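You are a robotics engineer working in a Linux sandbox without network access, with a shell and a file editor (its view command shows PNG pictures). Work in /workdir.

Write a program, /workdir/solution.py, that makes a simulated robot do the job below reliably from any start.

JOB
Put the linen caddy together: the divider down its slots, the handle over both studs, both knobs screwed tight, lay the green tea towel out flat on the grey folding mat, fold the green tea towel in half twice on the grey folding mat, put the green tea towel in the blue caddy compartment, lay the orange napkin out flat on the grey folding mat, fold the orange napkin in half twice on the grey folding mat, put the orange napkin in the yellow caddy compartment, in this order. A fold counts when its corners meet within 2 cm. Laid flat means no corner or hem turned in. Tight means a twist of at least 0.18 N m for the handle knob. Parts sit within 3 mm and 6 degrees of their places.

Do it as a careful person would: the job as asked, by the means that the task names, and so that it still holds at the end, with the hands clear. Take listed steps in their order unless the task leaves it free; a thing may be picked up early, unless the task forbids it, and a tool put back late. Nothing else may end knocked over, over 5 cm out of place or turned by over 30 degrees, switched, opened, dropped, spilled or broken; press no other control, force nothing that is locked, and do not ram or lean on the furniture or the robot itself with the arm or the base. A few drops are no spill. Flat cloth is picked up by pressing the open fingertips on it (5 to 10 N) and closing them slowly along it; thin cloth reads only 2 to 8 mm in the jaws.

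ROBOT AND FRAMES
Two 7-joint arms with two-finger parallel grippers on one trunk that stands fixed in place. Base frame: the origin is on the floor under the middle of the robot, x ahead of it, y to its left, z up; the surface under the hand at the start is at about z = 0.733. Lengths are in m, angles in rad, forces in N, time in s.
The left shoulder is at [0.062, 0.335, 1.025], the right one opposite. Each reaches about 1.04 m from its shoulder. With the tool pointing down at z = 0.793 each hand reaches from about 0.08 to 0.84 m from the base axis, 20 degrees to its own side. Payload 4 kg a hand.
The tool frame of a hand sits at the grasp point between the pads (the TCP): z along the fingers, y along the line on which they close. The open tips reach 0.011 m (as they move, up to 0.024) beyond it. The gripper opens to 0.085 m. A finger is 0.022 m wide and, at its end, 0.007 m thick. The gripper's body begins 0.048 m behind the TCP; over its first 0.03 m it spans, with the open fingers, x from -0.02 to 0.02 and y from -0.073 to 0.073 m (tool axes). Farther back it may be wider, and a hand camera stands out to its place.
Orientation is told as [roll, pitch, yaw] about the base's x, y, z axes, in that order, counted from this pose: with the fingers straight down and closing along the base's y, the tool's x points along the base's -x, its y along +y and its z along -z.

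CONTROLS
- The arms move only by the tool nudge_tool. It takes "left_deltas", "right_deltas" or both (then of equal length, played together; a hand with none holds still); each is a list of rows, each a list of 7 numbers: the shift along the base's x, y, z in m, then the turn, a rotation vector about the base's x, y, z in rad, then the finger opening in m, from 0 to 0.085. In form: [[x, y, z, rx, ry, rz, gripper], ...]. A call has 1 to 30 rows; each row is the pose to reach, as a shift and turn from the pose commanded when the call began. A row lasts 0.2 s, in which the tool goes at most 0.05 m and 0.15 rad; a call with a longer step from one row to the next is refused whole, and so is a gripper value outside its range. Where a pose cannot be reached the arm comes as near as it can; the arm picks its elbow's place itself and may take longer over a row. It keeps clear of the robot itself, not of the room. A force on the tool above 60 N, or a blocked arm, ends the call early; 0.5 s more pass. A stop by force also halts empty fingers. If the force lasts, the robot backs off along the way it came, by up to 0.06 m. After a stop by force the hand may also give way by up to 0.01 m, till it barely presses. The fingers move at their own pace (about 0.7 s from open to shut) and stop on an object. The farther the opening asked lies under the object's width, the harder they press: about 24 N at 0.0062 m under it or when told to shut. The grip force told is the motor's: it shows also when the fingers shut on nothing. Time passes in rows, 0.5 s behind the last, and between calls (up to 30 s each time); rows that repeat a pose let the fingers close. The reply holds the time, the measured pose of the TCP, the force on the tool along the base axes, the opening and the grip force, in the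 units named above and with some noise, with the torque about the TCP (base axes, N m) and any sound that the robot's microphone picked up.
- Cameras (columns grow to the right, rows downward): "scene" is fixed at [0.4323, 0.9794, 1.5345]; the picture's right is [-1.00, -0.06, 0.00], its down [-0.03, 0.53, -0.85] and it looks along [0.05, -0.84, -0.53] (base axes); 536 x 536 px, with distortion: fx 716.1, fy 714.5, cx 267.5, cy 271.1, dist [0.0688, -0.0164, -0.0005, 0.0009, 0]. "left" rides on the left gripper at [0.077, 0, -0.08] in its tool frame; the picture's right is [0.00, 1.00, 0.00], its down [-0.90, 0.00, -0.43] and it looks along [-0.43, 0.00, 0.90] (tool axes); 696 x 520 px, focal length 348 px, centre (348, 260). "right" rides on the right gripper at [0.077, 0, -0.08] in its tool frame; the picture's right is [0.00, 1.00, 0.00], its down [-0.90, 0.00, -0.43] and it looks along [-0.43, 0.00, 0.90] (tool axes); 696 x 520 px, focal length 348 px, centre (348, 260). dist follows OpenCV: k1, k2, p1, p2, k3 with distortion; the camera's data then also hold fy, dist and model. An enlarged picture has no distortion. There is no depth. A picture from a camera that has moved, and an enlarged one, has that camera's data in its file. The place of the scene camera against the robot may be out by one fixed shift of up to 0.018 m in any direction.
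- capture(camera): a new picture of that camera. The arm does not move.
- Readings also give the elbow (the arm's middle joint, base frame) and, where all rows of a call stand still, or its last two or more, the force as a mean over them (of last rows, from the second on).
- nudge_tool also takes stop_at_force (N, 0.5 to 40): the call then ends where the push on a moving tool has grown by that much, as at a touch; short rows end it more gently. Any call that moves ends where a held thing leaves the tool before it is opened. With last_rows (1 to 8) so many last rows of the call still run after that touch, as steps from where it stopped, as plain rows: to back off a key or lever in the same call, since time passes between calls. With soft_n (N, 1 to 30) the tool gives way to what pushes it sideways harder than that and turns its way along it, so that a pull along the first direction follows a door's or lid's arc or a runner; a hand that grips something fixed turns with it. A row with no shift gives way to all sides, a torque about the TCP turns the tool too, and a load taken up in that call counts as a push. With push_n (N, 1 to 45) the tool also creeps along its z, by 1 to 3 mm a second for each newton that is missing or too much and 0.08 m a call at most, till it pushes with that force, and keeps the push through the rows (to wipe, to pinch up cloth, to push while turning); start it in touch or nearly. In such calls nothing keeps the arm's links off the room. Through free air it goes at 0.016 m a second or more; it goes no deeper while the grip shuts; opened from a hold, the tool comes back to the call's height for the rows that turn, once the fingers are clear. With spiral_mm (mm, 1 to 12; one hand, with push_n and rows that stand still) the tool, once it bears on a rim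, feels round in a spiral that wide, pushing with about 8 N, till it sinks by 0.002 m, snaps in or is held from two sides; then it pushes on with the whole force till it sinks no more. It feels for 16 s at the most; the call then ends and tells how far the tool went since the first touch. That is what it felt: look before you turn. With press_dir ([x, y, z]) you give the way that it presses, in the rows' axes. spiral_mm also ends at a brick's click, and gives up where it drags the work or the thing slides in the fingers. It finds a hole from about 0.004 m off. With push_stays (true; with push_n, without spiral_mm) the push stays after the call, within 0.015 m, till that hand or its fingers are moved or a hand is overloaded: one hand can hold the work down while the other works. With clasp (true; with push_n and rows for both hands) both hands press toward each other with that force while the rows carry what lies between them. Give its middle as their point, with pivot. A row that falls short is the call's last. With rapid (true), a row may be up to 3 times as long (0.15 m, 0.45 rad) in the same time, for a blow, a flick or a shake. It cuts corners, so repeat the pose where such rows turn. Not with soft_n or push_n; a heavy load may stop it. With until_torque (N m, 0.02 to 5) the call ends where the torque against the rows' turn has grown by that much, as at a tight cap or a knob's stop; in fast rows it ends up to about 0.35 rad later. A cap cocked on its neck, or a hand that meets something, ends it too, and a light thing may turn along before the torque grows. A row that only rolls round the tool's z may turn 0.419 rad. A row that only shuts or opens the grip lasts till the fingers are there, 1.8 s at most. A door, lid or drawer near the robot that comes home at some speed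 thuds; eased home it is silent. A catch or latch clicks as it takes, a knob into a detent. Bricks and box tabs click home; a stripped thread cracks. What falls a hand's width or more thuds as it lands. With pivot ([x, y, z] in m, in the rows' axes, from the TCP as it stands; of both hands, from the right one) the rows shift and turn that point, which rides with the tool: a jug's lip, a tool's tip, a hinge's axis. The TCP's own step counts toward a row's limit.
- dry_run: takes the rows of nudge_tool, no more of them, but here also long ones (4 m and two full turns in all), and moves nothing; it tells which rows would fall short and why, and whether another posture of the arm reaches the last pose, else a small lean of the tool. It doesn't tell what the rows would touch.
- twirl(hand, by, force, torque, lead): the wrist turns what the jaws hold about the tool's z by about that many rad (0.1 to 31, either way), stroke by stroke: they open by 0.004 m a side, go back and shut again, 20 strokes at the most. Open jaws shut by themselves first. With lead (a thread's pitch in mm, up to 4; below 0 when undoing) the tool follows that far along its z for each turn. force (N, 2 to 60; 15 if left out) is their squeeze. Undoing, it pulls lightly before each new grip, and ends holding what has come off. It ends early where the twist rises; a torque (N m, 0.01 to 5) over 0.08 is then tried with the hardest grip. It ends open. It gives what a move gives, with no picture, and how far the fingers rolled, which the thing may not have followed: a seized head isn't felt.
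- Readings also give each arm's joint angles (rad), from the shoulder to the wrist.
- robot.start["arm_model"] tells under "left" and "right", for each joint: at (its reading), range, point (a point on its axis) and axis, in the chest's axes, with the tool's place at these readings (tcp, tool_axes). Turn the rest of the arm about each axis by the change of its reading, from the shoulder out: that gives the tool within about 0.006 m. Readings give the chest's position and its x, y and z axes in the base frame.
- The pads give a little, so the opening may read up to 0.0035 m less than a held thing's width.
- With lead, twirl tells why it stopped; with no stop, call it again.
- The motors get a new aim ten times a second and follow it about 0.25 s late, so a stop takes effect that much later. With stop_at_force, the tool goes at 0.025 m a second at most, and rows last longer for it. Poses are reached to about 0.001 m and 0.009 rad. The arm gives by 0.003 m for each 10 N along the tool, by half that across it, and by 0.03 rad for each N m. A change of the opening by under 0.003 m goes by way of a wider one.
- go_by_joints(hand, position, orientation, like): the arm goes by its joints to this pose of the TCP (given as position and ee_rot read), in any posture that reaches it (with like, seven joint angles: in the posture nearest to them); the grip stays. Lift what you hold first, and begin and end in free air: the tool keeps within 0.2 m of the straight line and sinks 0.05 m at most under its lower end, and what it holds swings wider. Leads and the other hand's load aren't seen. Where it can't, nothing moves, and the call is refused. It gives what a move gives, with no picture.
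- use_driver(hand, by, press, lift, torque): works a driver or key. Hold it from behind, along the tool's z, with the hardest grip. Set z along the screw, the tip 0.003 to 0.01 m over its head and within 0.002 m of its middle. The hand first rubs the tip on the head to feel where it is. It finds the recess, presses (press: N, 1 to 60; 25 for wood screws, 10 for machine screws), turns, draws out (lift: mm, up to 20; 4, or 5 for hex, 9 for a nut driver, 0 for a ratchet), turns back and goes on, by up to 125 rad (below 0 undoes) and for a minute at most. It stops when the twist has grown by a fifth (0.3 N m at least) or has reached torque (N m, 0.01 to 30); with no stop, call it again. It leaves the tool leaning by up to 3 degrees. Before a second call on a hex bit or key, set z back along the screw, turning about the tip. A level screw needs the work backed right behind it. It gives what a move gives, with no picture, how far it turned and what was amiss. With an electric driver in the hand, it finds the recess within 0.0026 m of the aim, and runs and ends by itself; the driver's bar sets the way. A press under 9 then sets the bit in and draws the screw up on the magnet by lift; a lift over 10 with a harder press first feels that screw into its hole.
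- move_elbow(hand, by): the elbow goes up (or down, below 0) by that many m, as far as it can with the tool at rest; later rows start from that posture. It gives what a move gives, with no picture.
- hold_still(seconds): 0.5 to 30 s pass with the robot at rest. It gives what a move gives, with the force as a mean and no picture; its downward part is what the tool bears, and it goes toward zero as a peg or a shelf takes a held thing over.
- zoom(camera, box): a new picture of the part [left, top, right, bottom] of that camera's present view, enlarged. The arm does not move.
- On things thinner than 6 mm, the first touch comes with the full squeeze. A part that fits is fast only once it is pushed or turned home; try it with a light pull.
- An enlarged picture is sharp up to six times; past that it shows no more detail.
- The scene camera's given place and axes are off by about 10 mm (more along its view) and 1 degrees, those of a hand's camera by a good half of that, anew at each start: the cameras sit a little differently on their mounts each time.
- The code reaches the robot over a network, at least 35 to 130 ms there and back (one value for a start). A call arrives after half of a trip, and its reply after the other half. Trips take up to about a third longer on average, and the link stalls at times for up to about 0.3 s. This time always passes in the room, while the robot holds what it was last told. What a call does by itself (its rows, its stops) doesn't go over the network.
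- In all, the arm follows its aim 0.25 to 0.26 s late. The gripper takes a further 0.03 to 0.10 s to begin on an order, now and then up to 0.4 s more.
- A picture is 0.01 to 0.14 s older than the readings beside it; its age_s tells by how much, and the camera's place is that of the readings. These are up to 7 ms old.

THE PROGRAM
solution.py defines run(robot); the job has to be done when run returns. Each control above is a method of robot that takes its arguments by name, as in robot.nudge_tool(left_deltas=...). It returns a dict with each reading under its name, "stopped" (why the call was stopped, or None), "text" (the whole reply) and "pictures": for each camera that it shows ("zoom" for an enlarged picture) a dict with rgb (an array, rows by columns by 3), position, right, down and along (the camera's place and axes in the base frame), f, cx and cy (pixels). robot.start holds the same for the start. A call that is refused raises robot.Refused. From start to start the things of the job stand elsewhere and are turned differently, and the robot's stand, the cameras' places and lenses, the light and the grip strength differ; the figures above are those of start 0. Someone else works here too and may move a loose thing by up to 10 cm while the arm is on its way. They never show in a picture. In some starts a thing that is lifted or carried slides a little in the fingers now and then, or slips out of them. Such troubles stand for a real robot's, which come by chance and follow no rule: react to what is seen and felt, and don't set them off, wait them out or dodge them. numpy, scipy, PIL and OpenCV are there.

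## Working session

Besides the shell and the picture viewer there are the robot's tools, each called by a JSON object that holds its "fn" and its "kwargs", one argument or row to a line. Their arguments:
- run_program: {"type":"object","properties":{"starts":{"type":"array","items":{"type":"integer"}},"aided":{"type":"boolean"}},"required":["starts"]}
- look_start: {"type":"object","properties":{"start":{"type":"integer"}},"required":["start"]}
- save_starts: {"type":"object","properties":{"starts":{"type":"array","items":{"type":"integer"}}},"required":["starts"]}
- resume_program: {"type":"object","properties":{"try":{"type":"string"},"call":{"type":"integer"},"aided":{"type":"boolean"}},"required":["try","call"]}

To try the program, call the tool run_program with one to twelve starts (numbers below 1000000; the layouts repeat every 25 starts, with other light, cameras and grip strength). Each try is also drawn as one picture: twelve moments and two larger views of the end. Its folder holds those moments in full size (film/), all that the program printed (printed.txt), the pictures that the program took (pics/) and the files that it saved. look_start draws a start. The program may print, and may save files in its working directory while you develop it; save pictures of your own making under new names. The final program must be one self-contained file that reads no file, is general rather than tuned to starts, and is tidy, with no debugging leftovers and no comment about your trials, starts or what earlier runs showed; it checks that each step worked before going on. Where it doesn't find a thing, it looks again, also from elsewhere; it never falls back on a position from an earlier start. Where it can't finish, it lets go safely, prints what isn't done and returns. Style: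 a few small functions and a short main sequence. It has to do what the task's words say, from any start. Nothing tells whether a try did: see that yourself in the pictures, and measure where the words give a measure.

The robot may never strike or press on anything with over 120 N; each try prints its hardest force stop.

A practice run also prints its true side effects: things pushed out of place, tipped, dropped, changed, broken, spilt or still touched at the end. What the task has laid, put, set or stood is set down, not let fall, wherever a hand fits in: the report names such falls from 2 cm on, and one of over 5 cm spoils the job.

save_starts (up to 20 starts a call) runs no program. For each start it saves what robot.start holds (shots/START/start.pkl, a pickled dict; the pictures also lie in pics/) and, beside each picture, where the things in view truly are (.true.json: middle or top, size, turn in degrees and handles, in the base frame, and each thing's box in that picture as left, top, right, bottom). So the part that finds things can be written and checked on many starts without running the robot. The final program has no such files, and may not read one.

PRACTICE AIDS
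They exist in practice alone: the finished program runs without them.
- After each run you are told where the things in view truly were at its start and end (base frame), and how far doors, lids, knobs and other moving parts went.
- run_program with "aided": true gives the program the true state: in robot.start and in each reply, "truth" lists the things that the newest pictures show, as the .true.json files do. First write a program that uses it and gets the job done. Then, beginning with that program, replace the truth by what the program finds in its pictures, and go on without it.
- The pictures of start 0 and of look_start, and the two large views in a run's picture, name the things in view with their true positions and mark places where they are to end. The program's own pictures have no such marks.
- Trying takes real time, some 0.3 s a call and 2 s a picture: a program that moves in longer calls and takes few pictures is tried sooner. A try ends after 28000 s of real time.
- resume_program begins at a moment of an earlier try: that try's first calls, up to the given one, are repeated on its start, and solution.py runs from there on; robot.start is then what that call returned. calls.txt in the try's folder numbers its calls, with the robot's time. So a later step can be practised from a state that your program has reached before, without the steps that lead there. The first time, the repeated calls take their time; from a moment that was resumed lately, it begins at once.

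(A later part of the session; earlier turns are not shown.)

View /workdir/view/a.png

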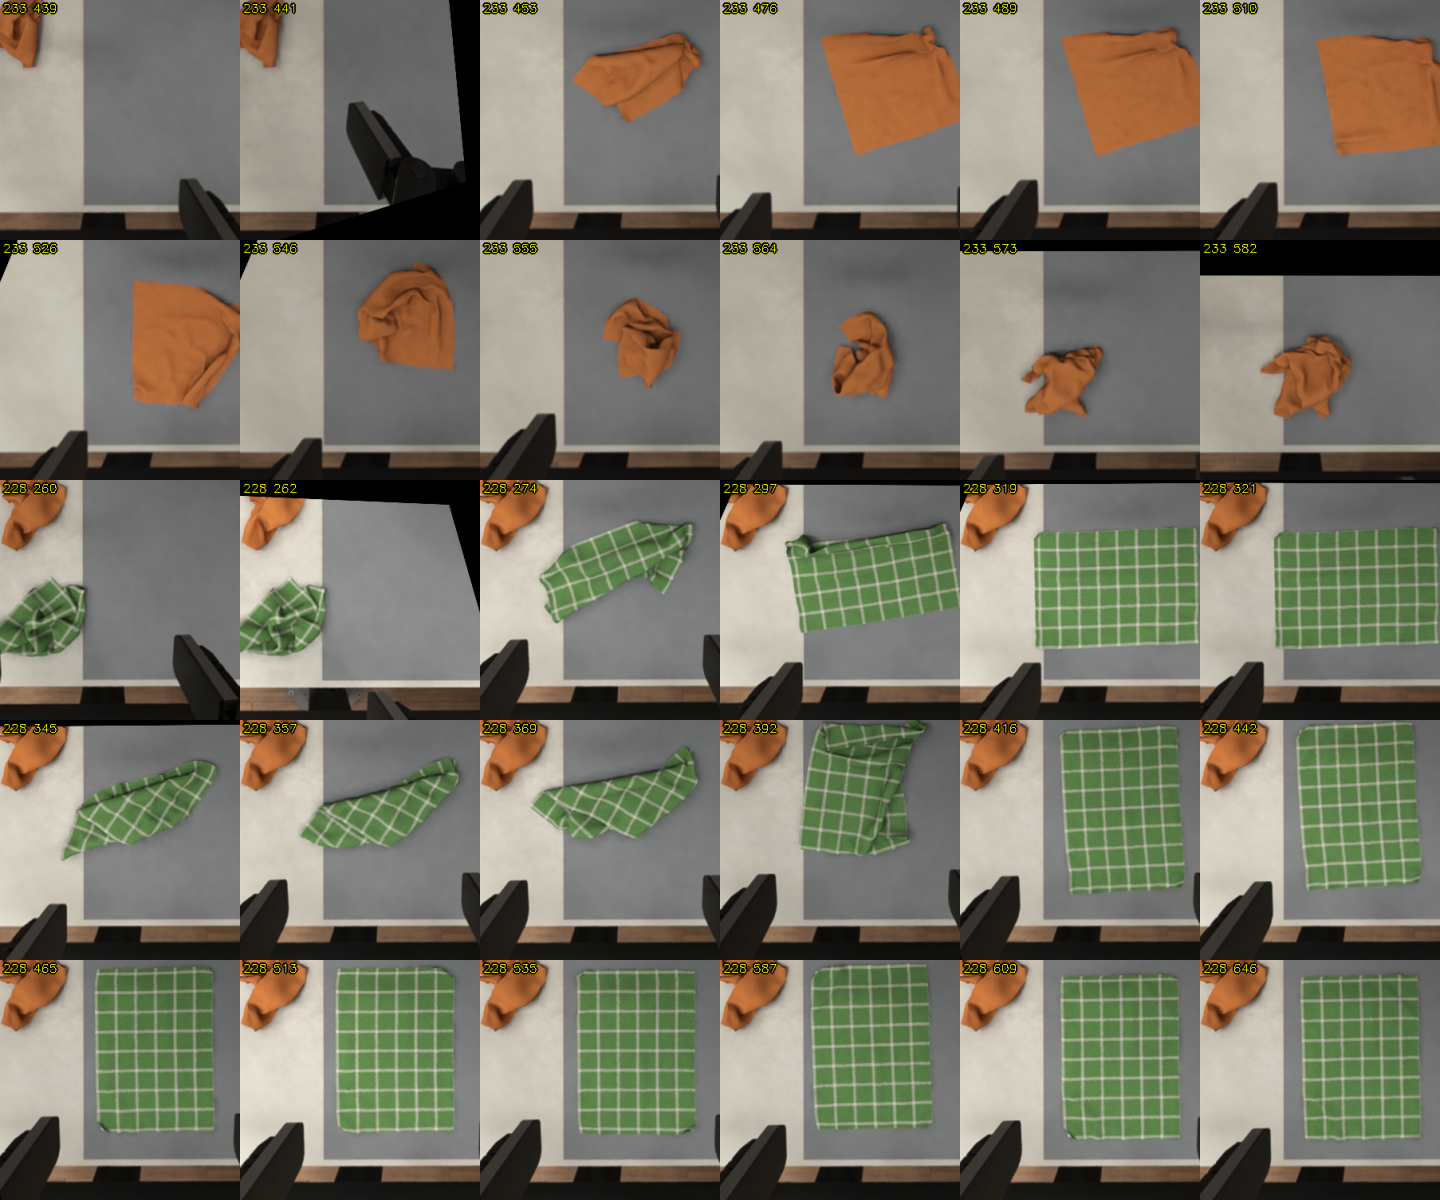

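```bash
cd /workdir; cat src/d_cloth.py
```

```text
# ---------------------------------------------------------------- seeing cloth

Cloth = namedtuple("Cloth", "name colour width length floor spring")  # spring: how far a folded half slips back
TOWEL = Cloth("green tea towel", "green", 0.29, 0.41, "blue", 0.012)
NAPKIN = Cloth("orange napkin", "orange", 0.31, 0.31, "yellow", 0.007)
# Its place on the outline, where its hems would meet, where the cloth ends, how far short, the way inward, its angle.
Corner = namedtuple("Corner", "index point tip short inward angle")


def line_through(points):
    """A point and the way of the line that most of the points follow."""
    dx, dy, x, y = cv2.fitLine(np.float32(points[:, :2] * 1000), cv2.DIST_HUBER, 1, 0.01, 0.001).ravel()
    way = at([dx, dy])
    return at([x / 1000, y / 1000], points[0, 2]), way * np.sign(way @ (points[-1] - points[0]))


class Shape:
    """A cloth's outline in even steps, counter-clockwise, with the plan and the mask that show it."""
    STEP = 0.002

    def __init__(self, plan, mask, outline):
        self.plan, self.mask = plan, mask
        self.whole = np.sum(~shrunk(plan.seen, 3)[plan.cells(outline)]) < 5
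        area = cv2.contourArea(np.float32(outline[:, :2]), oriented=True)
        outline = gaussian_filter1d(outline[::1 if area > 0 else -1], 1.5, axis=0, mode="wrap")
        run = np.r_[0, np.cumsum(apart(outline[1:], outline[:-1]))]
        self.outline = np.column_stack([np.interp(np.arange(0, run[-1], self.STEP), run, c) for c in outline.T])
        self.area, self.middle = abs(area), self.outline.mean(axis=0)

    def stretch(self, index, start, end):
        steps = np.rint(np.linspace(start, end, 50) / self.STEP).astype(int)
        return self.outline.take(index + steps, axis=0, mode="wrap")

    def run(self, start, end):
        return (end - start) % len(self.outline) * self.STEP

    def corner(self, index, after=0.09, before=0.09):
        a, u = line_through(self.stretch(index, 0.03, max(after, 0.04)))
        b, v = line_through(self.stretch(index, -0.03, -max(before, 0.04)))
        angle = (heading(v) - heading(u) + 0.5) % (2 * np.pi) - 0.5
        point = a + u * np.cross(b - a, v)[2] / np.sin(angle) if 1 < angle < 2.2 else self.outline[index]
        inward, near = toward(heading(u) + angle / 2), self.stretch(index, -0.05, 0.05)
        aside = np.abs(np.cross(near - point, inward)[:, 2])
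        short = ((near - point) @ inward)[aside < aside.min() + 0.008].min()
        return Corner(index, point, point + inward * short, short, inward, angle)

    def corner_near(self, corner):
        return self.corner(np.argmin(apart(self.outline, corner.point - 0.03 * corner.inward)), 0.07, 0.07)

    def corners(self):
        """All places where the outline turns sharply outward."""
        chords = (np.roll(self.outline, -40, axis=0) - np.roll(self.outline, -10, axis=0)) @ [1, 1j, 0]
        turn = gaussian_filter1d((np.angle(chords / np.roll(chords, 50)) + 2.2) % (2 * np.pi) - 2.2, 5, mode="wrap")
        sharpest = (turn == maximum_filter1d(turn, 41, mode="wrap")) & (turn > 0.9)
        return [self.corner(index) for index in np.flatnonzero(sharpest)]

    def quad(self):
        """The near left, near right, far right and far left corners of the four-sided figure that fits."""
        turn = wrapped(heading(Box(self.outline).along), np.pi / 2)
        ends = [np.argmax(gaussian_filter1d(self.outline @ toward(turn + eighth * np.pi / 4), 10, mode="wrap"))
                for eighth in (3, 5, 7, 1)]
        return [self.corner(end, self.run(end, ends[i - 3]) - 0.03, self.run(ends[i - 1], end) - 0.03)
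                for i, end in enumerate(ends)]

    def sides(self):
        """The lengths of that figure's near, right, far and left sides."""
        points = np.array([corner.point for corner in self.quad()])
        return apart(points, np.roll(points, -1, axis=0))

    def stray(self):
        """How far the outline strays from that figure."""
        figure = np.float32([corner.point[:2] * 1000 for corner in self.quad()])
        return max(abs(cv2.pointPolygonTest(figure, tuple(p), True)) for p in self.outline[:, :2] * 1000) / 1000


def shape_in(plan, mask):
    """The shape of the mask's largest patch, or None if that is too small for a cloth."""
    shapes = [Shape(plan, mask, outline) for outline in plan.outlines(mask)[:1]]
    return shapes[0] if shapes and shapes[0].area > 0.004 else None


def cloth_plan(mat, view):
    return Plan(view, mat.middle + [-0.025, 0.17, 0.003], 0.41, 0.0015)


def cloth_in(plan, cloth, mat, shade=0.0):
    """The shape of the cloth on or beside the mat, or None. On the mat, its pale stripes count in.

    What has less than this share of the cloth's brightness is left out as shade.
    """
    table = between(plan.grid, mat.low - [0.08, 0.01, 0], mat.high + [0.03, 0.35, 0])
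    dyed = opened(coloured(plan.rgb, cloth.colour) & table & plan.seen, 1)
    bright = plan.rgb[..., :2].max(axis=2)
    pale = (bright > np.minimum(1.09 * plan.rgb[..., 2], 175)) & between(plan.grid, mat.low + 0.005, mat.high - 0.005)
    mask = dyed | shrunk(pale, 2) & ~shrunk(~dyed, round(0.018 / plan.step))
    return shape_in(plan, closed(mask & (bright * dyed.sum() >= shade * bright[dyed].sum()), 5))


def find_cloth(rig, mat, cloth, near):
    """The cloth's shape, if possible from a view that shows all of it."""
    shape = None
    for hand in HANDS[:1 + rig.twisted(RIGHT)]:
        rig.park(hand)
    for yaw, height in ((np.pi, 0.5), (np.pi, 0.58), (0.5 * np.pi, 0.55), (1.5 * np.pi, 0.55)):
        shape = cloth_in(cloth_plan(mat, rig.look(RIGHT, at(near, MAT_Z), height, yaw, 0.33)), cloth, mat) or shape
        if shape and shape.whole:
            break
        near = shape.middle if shape else mat.middle + 0.1 * ASIDE
    if shape is None:
        raise Failed(f"the {cloth.name} is nowhere to be seen")
    return shape


def close_up(rig, mat, corner):
    """An enlarged plan of a corner, seen aslant from outside, so that what stands higher seems to end short."""
    point, yaw = corner.point + 0.025 * corner.inward, heading(np.maximum(corner.inward, [0, -1, 0]))
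    rig.park(LEFT)
    view = rig.look(RIGHT, np.minimum(point, mat.high - [0.09, -1, -1]), 0.3, yaw, 0.45)
    return Plan(rig.enlarge(RIGHT, view, point, 0.075), point, 0.08, 0.0005)


def corner_in(plan, mat, cloth, corner):
    """The shape in a close-up, and its corner."""
    shape = cloth_in(plan, cloth, mat, 0.6)
    if shape is None:
        raise Failed(f"the {cloth.name} is not where it was seen")
    return shape, shape.corner_near(corner)


def curl(shape, corner):
    """Grows with how short and how blunt a corner ends."""
    chords = apart(shape.stretch(corner.index, -0.038, 0.01), shape.stretch(corner.index, -0.01, 0.038))
    return corner.short + 1.5 * (chords.min() - 0.0205)


def brightness(plan, blur):
    return cv2.GaussianBlur(np.log(plan.rgb[..., :2].max(axis=2) + 1), (0, 0), blur)


def steps_in(shape, cloth):
    """The lines along which the cloth's brightness jumps, as it does at a hem that is seen from above."""
    slope = np.hypot(*np.gradient(brightness(shape.plan, 1.5)))
    plain = shrunk(coloured(shape.plan.rgb, cloth.colour) & shape.mask, 11)
    steep = slope > max(0.011, 3 * np.median(slope[shape.mask]))
    return [line for line in shape.plan.outlines(steep & plain) if len(line) > 50]


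def spread(shape, corner, steps=()):
    """How far inside a corner any of its hems end, from the outline, the dark lines under them and these steps."""
    plan = shape.plan
    dark = cv2.morphologyEx(brightness(plan, 0.7), cv2.MORPH_BLACKHAT, disc(4)) > 0.1
    lines = np.vstack([corner.point, shape.stretch(corner.index, -0.03, 0.03), *steps,
                       *plan.outlines(dark & shrunk(binary_fill_holes(shape.mask) & plan.seen, 3))])
    across = [toward(heading(corner.inward) + side * (np.pi - corner.angle) / 2) for side in (1, -1)]
    depths = (lines[apart(lines, corner.point) < 0.06] - corner.point) @ np.transpose(across)
    depths = depths[depths.max(axis=1) < 0.035 + depths.min(axis=1)]
    return np.hypot(*np.max(depths * (depths <= depths[:, ::-1]), axis=0))


# ---------------------------------------------------------------- handling cloth

INSIDE, OUTSIDE, TILT = 0.03, 0.012, 0.05  # how the fingertips stand astride an edge that they pinch


def room(mat, p):
    """How far a hand at this pose is from the wall behind the mat and from the caddy beside it."""
    balls = hull_of(p)
    handle = np.maximum((balls - at([mat.middle[0] + 0.01, mat.low[1] - 0.02], 0.875)), [-1, 0, 0])
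    rim = np.maximum(balls - at([0, mat.low[1] - 0.015], 0.777), 0)[:, 1:]
    free = [mat.high[0] + 0.02 - balls[:, 0], np.linalg.norm(handle, axis=1) - 0.022, np.linalg.norm(rim, axis=1)]
    return (np.min(free, axis=0) - HULL[:, 3]).min()


def kept_clear(mat, p):
    """The pose, moved toward the mat's middle as far as the wall and the caddy ask."""
    moved = (shifted(p, by * unit(at(mat.middle - p[:3]))) for by in np.arange(0, 0.2, 0.004))
    return next((q for q in moved if room(mat, q) > 0.014), p)


def tips_of(p):
    return p[:3] + axes_of(p)[:, 2] * TIP


def tips_at(hand, point, height, yaw, lean=(0, 0)):
    """The pose with the fingertips at this height over a point of the mat."""
    return reaching(hand, at(point, MAT_Z + height), yaw, lean, offset=(0, 0, TIP))


def stances(hand, mat, point, inward, turn=0.0, tilt=0.0):
    """Poses with the fingertips on a point and closing this way, that leave the wrist this turn; each with its cost."""
    low = heading(point - SHOULDER[hand]) + 0.3
    for lean, yaw in product(np.arange(-0.7, 0.71, 0.05), heading(inward) + np.pi * np.arange(-1.5, 3)):
        if low < min(yaw, yaw + turn) and max(yaw, yaw + turn) < low + 5.68:
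            p = on_one_tip(at(point, MAT_Z), yaw, inward * tilt + np.cross(UP, inward) * lean, 0)
            if reaches(hand, p) and room(mat, p) > 0.005:
                yield abs(lean) + 10 * max(0.025 - room(mat, p), 0), p


def hold_of(corner):
    """Where the inner fingertip goes to pinch a corner."""
    return corner.tip + corner.inward * np.clip(INSIDE - corner.short, 0.018, INSIDE)


def together(options):
    """The pairs of the hands' stances that leave room for each other, each with its cost."""
    for (a, left), (b, right) in product(options[LEFT], options[RIGHT]):
        if gap(left, right) > 0.005:
            yield a + b, {LEFT: left, RIGHT: right}


def cheapest(options):
    best = min(options, key=lambda option: option[0], default=None)
    if best is None:
        raise Failed("the cloth lies where the hands cannot get at it")
    return best[1]


def touch_down(rig, hand, stance, opening, clear=0.9):
    rig.travel({hand: drawn_back(stance, 0.06)}, opening, clear)
    rig.move({hand: shifted(stance, 0.018 * UP)}, speed=0.1)
    if apart(rig.pose(hand), stance) > 0.01 or rig.move({hand: shifted(stance, -0.02 * UP)}, stop_at_force=3):
        raise Failed("the arm does not get to the cloth")


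def gather(rig, slides, opening, force):
    """Presses the fingertips on the cloth and closes them slowly, while each hand slides by that much."""
    parts = np.r_[0, 0, np.linspace(0, 1, round(opening / 0.007) + 1)]
    rig.call("nudge_tool", push_n=force, **{
        f"{hand}_deltas": [np.r_[slide * part, 0, 0, 0, opening * (1 - part)].tolist() for part in parts]
        for hand, slide in slides.items()})
    rig.grip.update(dict.fromkeys(slides, 0))
    check_hold(rig, slides)


def holds(rig, hand):
    return rig.grip[hand] == 0 and 0.0004 < rig.width(hand) < 0.02


def check_hold(rig, hands):
    if not all(holds(rig, hand) for hand in hands):
        raise Failed("the pinch took no cloth")


def pinch(rig, hand, stance, inward, opening=INSIDE + OUTSIDE):
    """Presses the inner fingertip on the cloth and draws the other up to it. After a miss, it pinches deeper."""
    across = axes_of(stance)[:, 1]
    slide = across * np.sign(across @ inward) * opening / 2
    touch_down(rig, hand, shifted(stance, -slide), opening)
    try:
        gather(rig, {hand: slide}, opening, 6)
    except Failed:
        flat = stance[4:] - inward[:2] * (stance[4:] @ inward[:2])
        rig.go({hand: shifted(stance, 0.02 * UP)})
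        touch_down(rig, hand, on_one_tip(tips_of(stance) - 0.5 * slide, stance[3], flat, 0), opening, 0)
        gather(rig, {hand: slide}, opening, 9)


def pinch_both(rig, corners, poses):
    """The nearer hand goes first, since the other arm has to reach over it."""
    for hand in sorted(HANDS, key=lambda h: poses[h][0] + 0.05 * SIDE[h]):
        if hand == LEFT and rig.grip[RIGHT]:
            rig.park(RIGHT)
        pinch(rig, hand, poses[hand], corners[hand].inward)


def holding(hand, point, height, yaw, turn):
    """The pose, turned off the yaw of a hanging cloth, that holds a corner with no slack between the hands."""
    lean = min(np.arccos(min(np.sqrt(0.5) / np.cos(turn), 1)), 4 * height)
    return tips_at(hand, point, height, yaw + turn, toward(turn - SIDE[hand] * np.pi / 2) * lean)


def handier(rig, mat, point, inward):
    """The hand that gets at a point better, and its stance. The other one makes room."""
    hand, stance = cheapest((cost + 0.2 * (h == LEFT), (h, p))
                            for h in HANDS for cost, p in stances(h, mat, point, inward))
    rig.park(OTHER[hand])
    return hand, stance


def uncurl(rig, mat, corner):
    """Nips a tip that stands up or lies turned in, and bends its crease the other way by turning the whole corner over
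    and back. False if there is no such tip to nip.
    """
    crease, inward = max(corner.short - 0.002, 0.013), corner.inward
    start, foot, opening = corner.point + 1.5 * crease * inward, corner.point + crease * inward, crease + 0.028
    hand, stance = handier(rig, mat, foot, inward)
    poses = [on_one_tip(at(foot + (start - foot) * rest, MAT_Z), stance[3], stance[4:], opening * rest, 0)
             for rest in np.linspace(1, 0, 7)]
    touch_down(rig, hand, poses[0], opening)
    rig.call("nudge_tool", **{f"{hand}_deltas": [rig.row(poses[0], shifted(p, 0.0025 * UP), o)
                                                 for p, o in zip(poses, np.linspace(opening, 0, 7))]})
    rig.grip[hand] = 0
    nipped = holds(rig, hand)
    if nipped:
        leaning = [tips_at(hand, foot + 0.12 * inward, 0.002, stance[3], lean * inward)
                   for lean in np.linspace(0.6, 0, 7)]
        over = next((p for p in leaning if room(mat, p) > 0.015), leaning[-1])
        way = [shifted(poses[-1], 0.003 * inward + 0.022 * UP), shifted(poses[-1], 0.03 * inward + 0.045 * UP),
               shifted(poses[-1], 0.075 * inward + 0.045 * UP), shifted(over, 0.018 * UP)]
        rig.go({hand: [*way, over]}, speed=0.08)
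        rig.go({hand: way[::-1]}, speed=0.08)
    rig.release([hand])
    return nipped


def slide(rig, mat, shape, goal, turn):
    """Presses the open fingers on a folded cloth, slides it to a goal and turns it square, by about that much."""
    box = Box(shape.outline)
    turn = 1.05 * (turn - wrapped(heading(box.along), np.pi / 2))  # the cloth lags a little behind the hand
    stance = cheapest((cost + 0.01 * abs(p[3] + turn / 2 - np.pi), p)
                      for cost, p in stances(RIGHT, mat, box.middle, box.along, turn))
    touch_down(rig, RIGHT, stance, OPEN)
    rig.drag(RIGHT, goal - box.middle, turn)
    return goal


# ---------------------------------------------------------------- laying a cloth out flat

SLANT = unit([0.45, -0.89, 0])  # the line along which a cloth is drawn out, clear of the caddy and the other cloth


def near_left(mat, cloth):
    """Where a cloth that is laid out has its near left corner."""
    return at([max(mat.low[0] + 0.025, min(0.39, mat.high[0] - 0.06 - cloth.length)), mat.high[1] - 0.04])


def trail(rig, mat, cloth, hand):
    """Lets the cloth hang from one hand and trails it onto the mat, so that corners come free."""
    drop, end, here = np.hypot(cloth.width, cloth.length), near_left(mat, TOWEL) + [0.29, -0.28, 0], rig.pose(hand)
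    rig.go({hand: [tips_at(hand, here, max(0.7 * drop, tips_of(here)[2] - MAT_Z), here[3]),
                   tips_at(hand, end - SLANT * (drop + 0.07), drop, 3.6)]})
    way = ((0.25, 0.25), (0.03, 0.08), (0, 0.015))
    rig.go({hand: [tips_at(hand, end - SLANT * back, up, 3.6) for back, up in way]})
    rig.release([hand])
    return end - SLANT * drop * 0.4


def set_down(rig, mat, cloth):
    """After a mishap: frees the hands, and brings a cloth that is still in the air back onto the mat."""
    bearers = [hand for hand in HANDS if holds(rig, hand) and tips_of(rig.pose(hand))[2] > MAT_Z + 0.03]
    for hand in HANDS:
        if hand not in bearers[-1:] and (rig.grip[hand] == 0 or rig.pose(hand)[2] < 0.85):
            rig.release([hand], max(rig.grip[hand], 0.045))
    for hand in bearers[-1:]:
        rig.park(OTHER[hand])
        trail(rig, mat, cloth, hand)


def inner_points(shape):
    """The points that lie well inside a shape."""
    inside = cv2.fillPoly(np.zeros(shape.mask.shape, np.uint8), [np.int32(shape.plan.cells(shape.outline)[::-1]).T], 1)
    depth = cv2.distanceTransform(inside, cv2.DIST_L2, 5) * shape.plan.step
    return shape.plan.points(np.argwhere(depth > min(0.025, 0.8 * depth.max())))


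def off(points, shape):
    """How far points are from a shape, if there is one."""
    return apart(points[:, None], shape.outline[::5]).min(axis=1) if shape else np.ones(len(points))


def loose_part(mat, shape, other):
    """A point of the cloth that is within easy reach, clear of the other cloth and, on the mat, far from the middle."""
    points, handy = inner_points(shape), at([0.45, mat.middle[1]]) + np.random.normal(0, 0.06, 3)
    cost = apart(points, handy) - 1.2 * apart(points, shape.middle) * (points[:, 1] < mat.high[1])
    return points[np.argmin(cost - 5 * np.minimum(off(points, other), 0.07))]


def move_aside(rig, mat, other, shape):
    """Draws the nearest part of the other cloth away, toward the back of the table beside the mat."""
    points = inner_points(other)
    point = points[np.argmin(np.abs(off(points, shape) - 0.05) + 0.2 * apart(points, mat.middle))]
    rig.park(RIGHT)
    pinch(rig, LEFT, cheapest(stances(LEFT, mat, point + 0.02 * ASIDE, ASIDE)), ASIDE, 0.04)
    end, yaw = mat.high + [-0.06, 0.15, 0], rig.pose(LEFT)[3]
    way = ((point, 0.1), (end, 0.1), (end, 0.03))
    rig.go({LEFT: [kept_clear(mat, tips_at(LEFT, p, up, yaw, 0.4 * AHEAD)) for p, up in way]})
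    rig.release([LEFT])


def draw_out(rig, mat, cloth, point):
    """Trails the cloth onto the mat by a pinch of its top layer."""
    across = np.cross(UP, unit(at(point - SHOULDER[RIGHT])))
    pinch(rig, RIGHT, cheapest(stances(RIGHT, mat, point + across * 0.02, across)), across, 0.04)
    return trail(rig, mat, cloth, RIGHT)


def doubt(shape, cloth, a, b):
    """How unlike the two ends of one hem these corners look."""
    run, chord = shape.run(a.index, b.index), apart(a.tip, b.tip)
    length = min(abs(run - cloth.width), abs(run - cloth.length) + 0.1 * shape.area / (cloth.width * cloth.length))
    return length / 0.04 + (run - chord) / 0.05 + (abs(a.angle - np.pi / 2) + abs(b.angle - np.pi / 2)) / 0.5


def hem_grips(mat, cloth, shape, idle):
    """The ways to take the likelier hems: cost, then the hands' corners, stances and turns to hold the hem across.

    After idle rounds the costs are blurred, so that another way gets its turn.
    """
    pairs = [(a, b) for a, b in permutations(shape.corners(), 2) if apart(a.tip, b.tip) > 0.19]
    for pair in [pair for pair in pairs if doubt(shape, cloth, *pair) < 4.5]:
        for same_side_up, (a, b) in enumerate((pair, pair[::-1])):
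            swing = wrapped(np.pi / 2 - heading(a.tip - b.tip))
            corners = {LEFT: a, RIGHT: b}
            turns = {h: swing + wrapped(-heading(c.inward) - swing, np.pi) for h, c in corners.items()}
            blur = np.random.normal(-0.6 * abs(swing) * (idle % 2), 0.1 + 0.3 * idle)
            if abs(swing + heading(a.tip + b.tip)) < 1.85:
                options = {h: stances(h, mat, hold_of(c), c.inward, turns[h] + SIDE[h] * np.pi / 4, TILT)
                           for h, c in corners.items()}
                risk = doubt(shape, cloth, *pair) + same_side_up + 0.3 * abs(swing) + blur
                for cost, poses in together(options):
                    yield risk + cost, (corners, poses, turns)


def pull_taut(rig, longest, share=0.5):
    """Draws the hands apart, the left by this share, till the cloth is taut; how far apart the fingertips end."""
    left, right = rig.pose(LEFT), rig.pose(RIGHT)
    more = unit(tips_of(left) - tips_of(right)) * (longest - apart(tips_of(left), tips_of(right)))
    paths = {LEFT: shifted(left, more * share), RIGHT: shifted(right, more * (share - 1))}
    if rig.move(paths, speed=0.015 * share, stop_at_force=1.2):
        rig.go({LEFT: left, RIGHT: right})
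        raise Failed("the cloth does not come taut between the hands")
    return apart(*(tips_of(rig.pose(hand)) for hand in HANDS))


def lay_by_hem(rig, mat, cloth, corners, poses, turns):
    """Lets the cloth hang from both hands, stretches it and lays it down away from the robot."""
    def hands(span, way):
        wide = min(span, 0.385)
        right = np.maximum(near_left(mat, cloth) - ASIDE * (0.015 + wide), [0, mat.low[1] + 0.08, 0])
        places = {LEFT: right + ASIDE * wide, RIGHT: right + AHEAD * np.sqrt(span ** 2 - wide ** 2)}
        return {h: [kept_clear(mat, holding(h, places[h] + AHEAD * ahead, up, poses[h][3] + turns[h], SIDE[h] * turn))
                    for ahead, up, turn in way] for h in HANDS}
    pinch_both(rig, corners, poses)
    rig.go({hand: tips_at(hand, poses[hand], 0.2, poses[hand][3], poses[hand][4:]) for hand in HANDS})
    rig.go(hands(max(0.2, apart(*poses.values()) - 0.01), [(0.0, cloth.length + 0.04, 0)]))
    span = pull_taut(rig, np.hypot(cloth.width, cloth.length) + 0.03, 1) - 0.006
    drop = min(cloth.length, cloth.width * cloth.length / (span + 0.035))
    rig.go(hands(span, [(-0.09, drop + 0.01, 0)]), speed=0.1)
    rig.go(hands(span, [(0.06, drop - 0.08, 0.1), (drop - 0.17, 0.13, 0.4), (drop - 0.12, 0.08, 0.65),
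                        (drop - 0.06, 0.032, np.pi / 4), (drop - 0.035, 0.026, np.pi / 4)]), speed=0.15)
    rig.release(HANDS)
    return near_left(mat, cloth) + [drop / 2, -span / 2, 0]


def measures(shape, deep, wide, within):
    """Whether the shape is a rectangle of this size, roughly square to the robot."""
    return np.abs(shape.sides() - [wide, deep] * 2).max() < within and shape.stray() < within


def lies_flat(mat, cloth, shape, leeway):
    return (shape.area > 0.96 * cloth.width * cloth.length and measures(shape, cloth.length, cloth.width, 0.014)
            and all(c.short < 0.0045 + leeway / 2 and between(c.point, mat.low - 0.005, mat.high + 0.005)
                    for c in shape.quad())
            and any(ridge_grips(mat, shape)))


def tidy_corner(rig, mat, cloth, due):
    """Looks at a corner from close by, uncurls it as long as that helps, and draws out a pleat. Gives the curl left."""
    def inspect(near):
        shape, seen = corner_in(close_up(rig, mat, near), mat, cloth, near)
        slack = (seen.tip - due.point) @ due.inward - max(seen.short, 0.003)
        return seen, slack * (slack > 0.007), curl(shape, seen), spread(shape, seen)
    corner, worst = due, 0.035
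    for enough in (0.0115, 0.013, 0.014, np.inf):
        corner, pleat, bend, ragged = inspect(corner)
        bend = bend if pleat else max(bend, ragged - 0.001)
        if not (enough < bend < worst and uncurl(rig, mat, corner)):
            break
        worst = min(worst - 0.005, bend + 0.002)
    if pleat and bend < 0.014:
        hand, stance = handier(rig, mat, corner.tip + 0.008 * due.inward, due.inward)
        touch_down(rig, hand, stance, 0.001)
        rig.drag(hand, -pleat * due.inward)
        _, _, bend, ragged = inspect(due)
    return max(bend, ragged + 0.001)


def lay_flat(rig, mat, cloth):
    """Each laying frees the corners that hang lowest, and the next one takes the cloth by these."""
    near, best, idle, leeway = mat.middle + 0.2 * ASIDE, 0, 0, 0.015
    for _ in range(40):
        retry(3, set_down, rig, mat, cloth)
        shape = find_cloth(rig, mat, cloth, near)
        other = cloth_in(shape.plan, NAPKIN, mat) if cloth is TOWEL else None
        near, share, on_mat = shape.middle, shape.area / (cloth.width * cloth.length), shape.middle[1] < mat.high[1]
        best, idle = (share, 0) if share > best + 0.03 else (best, idle + 1)
        try:
            if on_mat and off(shape.outline, other).min() < 0.035:
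                move_aside(rig, mat, other, shape)
                best = 0
                continue
            if share > 0.91:
                lengthwise = measures(shape, cloth.length, cloth.width, 0.045)
                bends = [tidy_corner(rig, mat, cloth, c) for c in shape.quad()
                         if c.short < 0.05 and (lengthwise or c.short > 0.012)]
                shape = find_cloth(rig, mat, cloth, near)
                if max(bends, default=1) < leeway and lies_flat(mat, cloth, shape, leeway):
                    return shape
                leeway = min(leeway + 0.002 * lengthwise, 0.02)
            ways = list(hem_grips(mat, cloth, shape, idle)) if on_mat and share > 0.3 + 0.14 * idle else []
            if ways:
                near = lay_by_hem(rig, mat, cloth, *cheapest(ways))
            else:
                near = draw_out(rig, mat, cloth, loose_part(mat, shape, other))
            best = min(best, 0.88) if ways else 0
        except Failed as trouble:
            print(f"Trying again: {trouble}.")
    raise Failed(f"the {cloth.name} does not come to lie flat")
```

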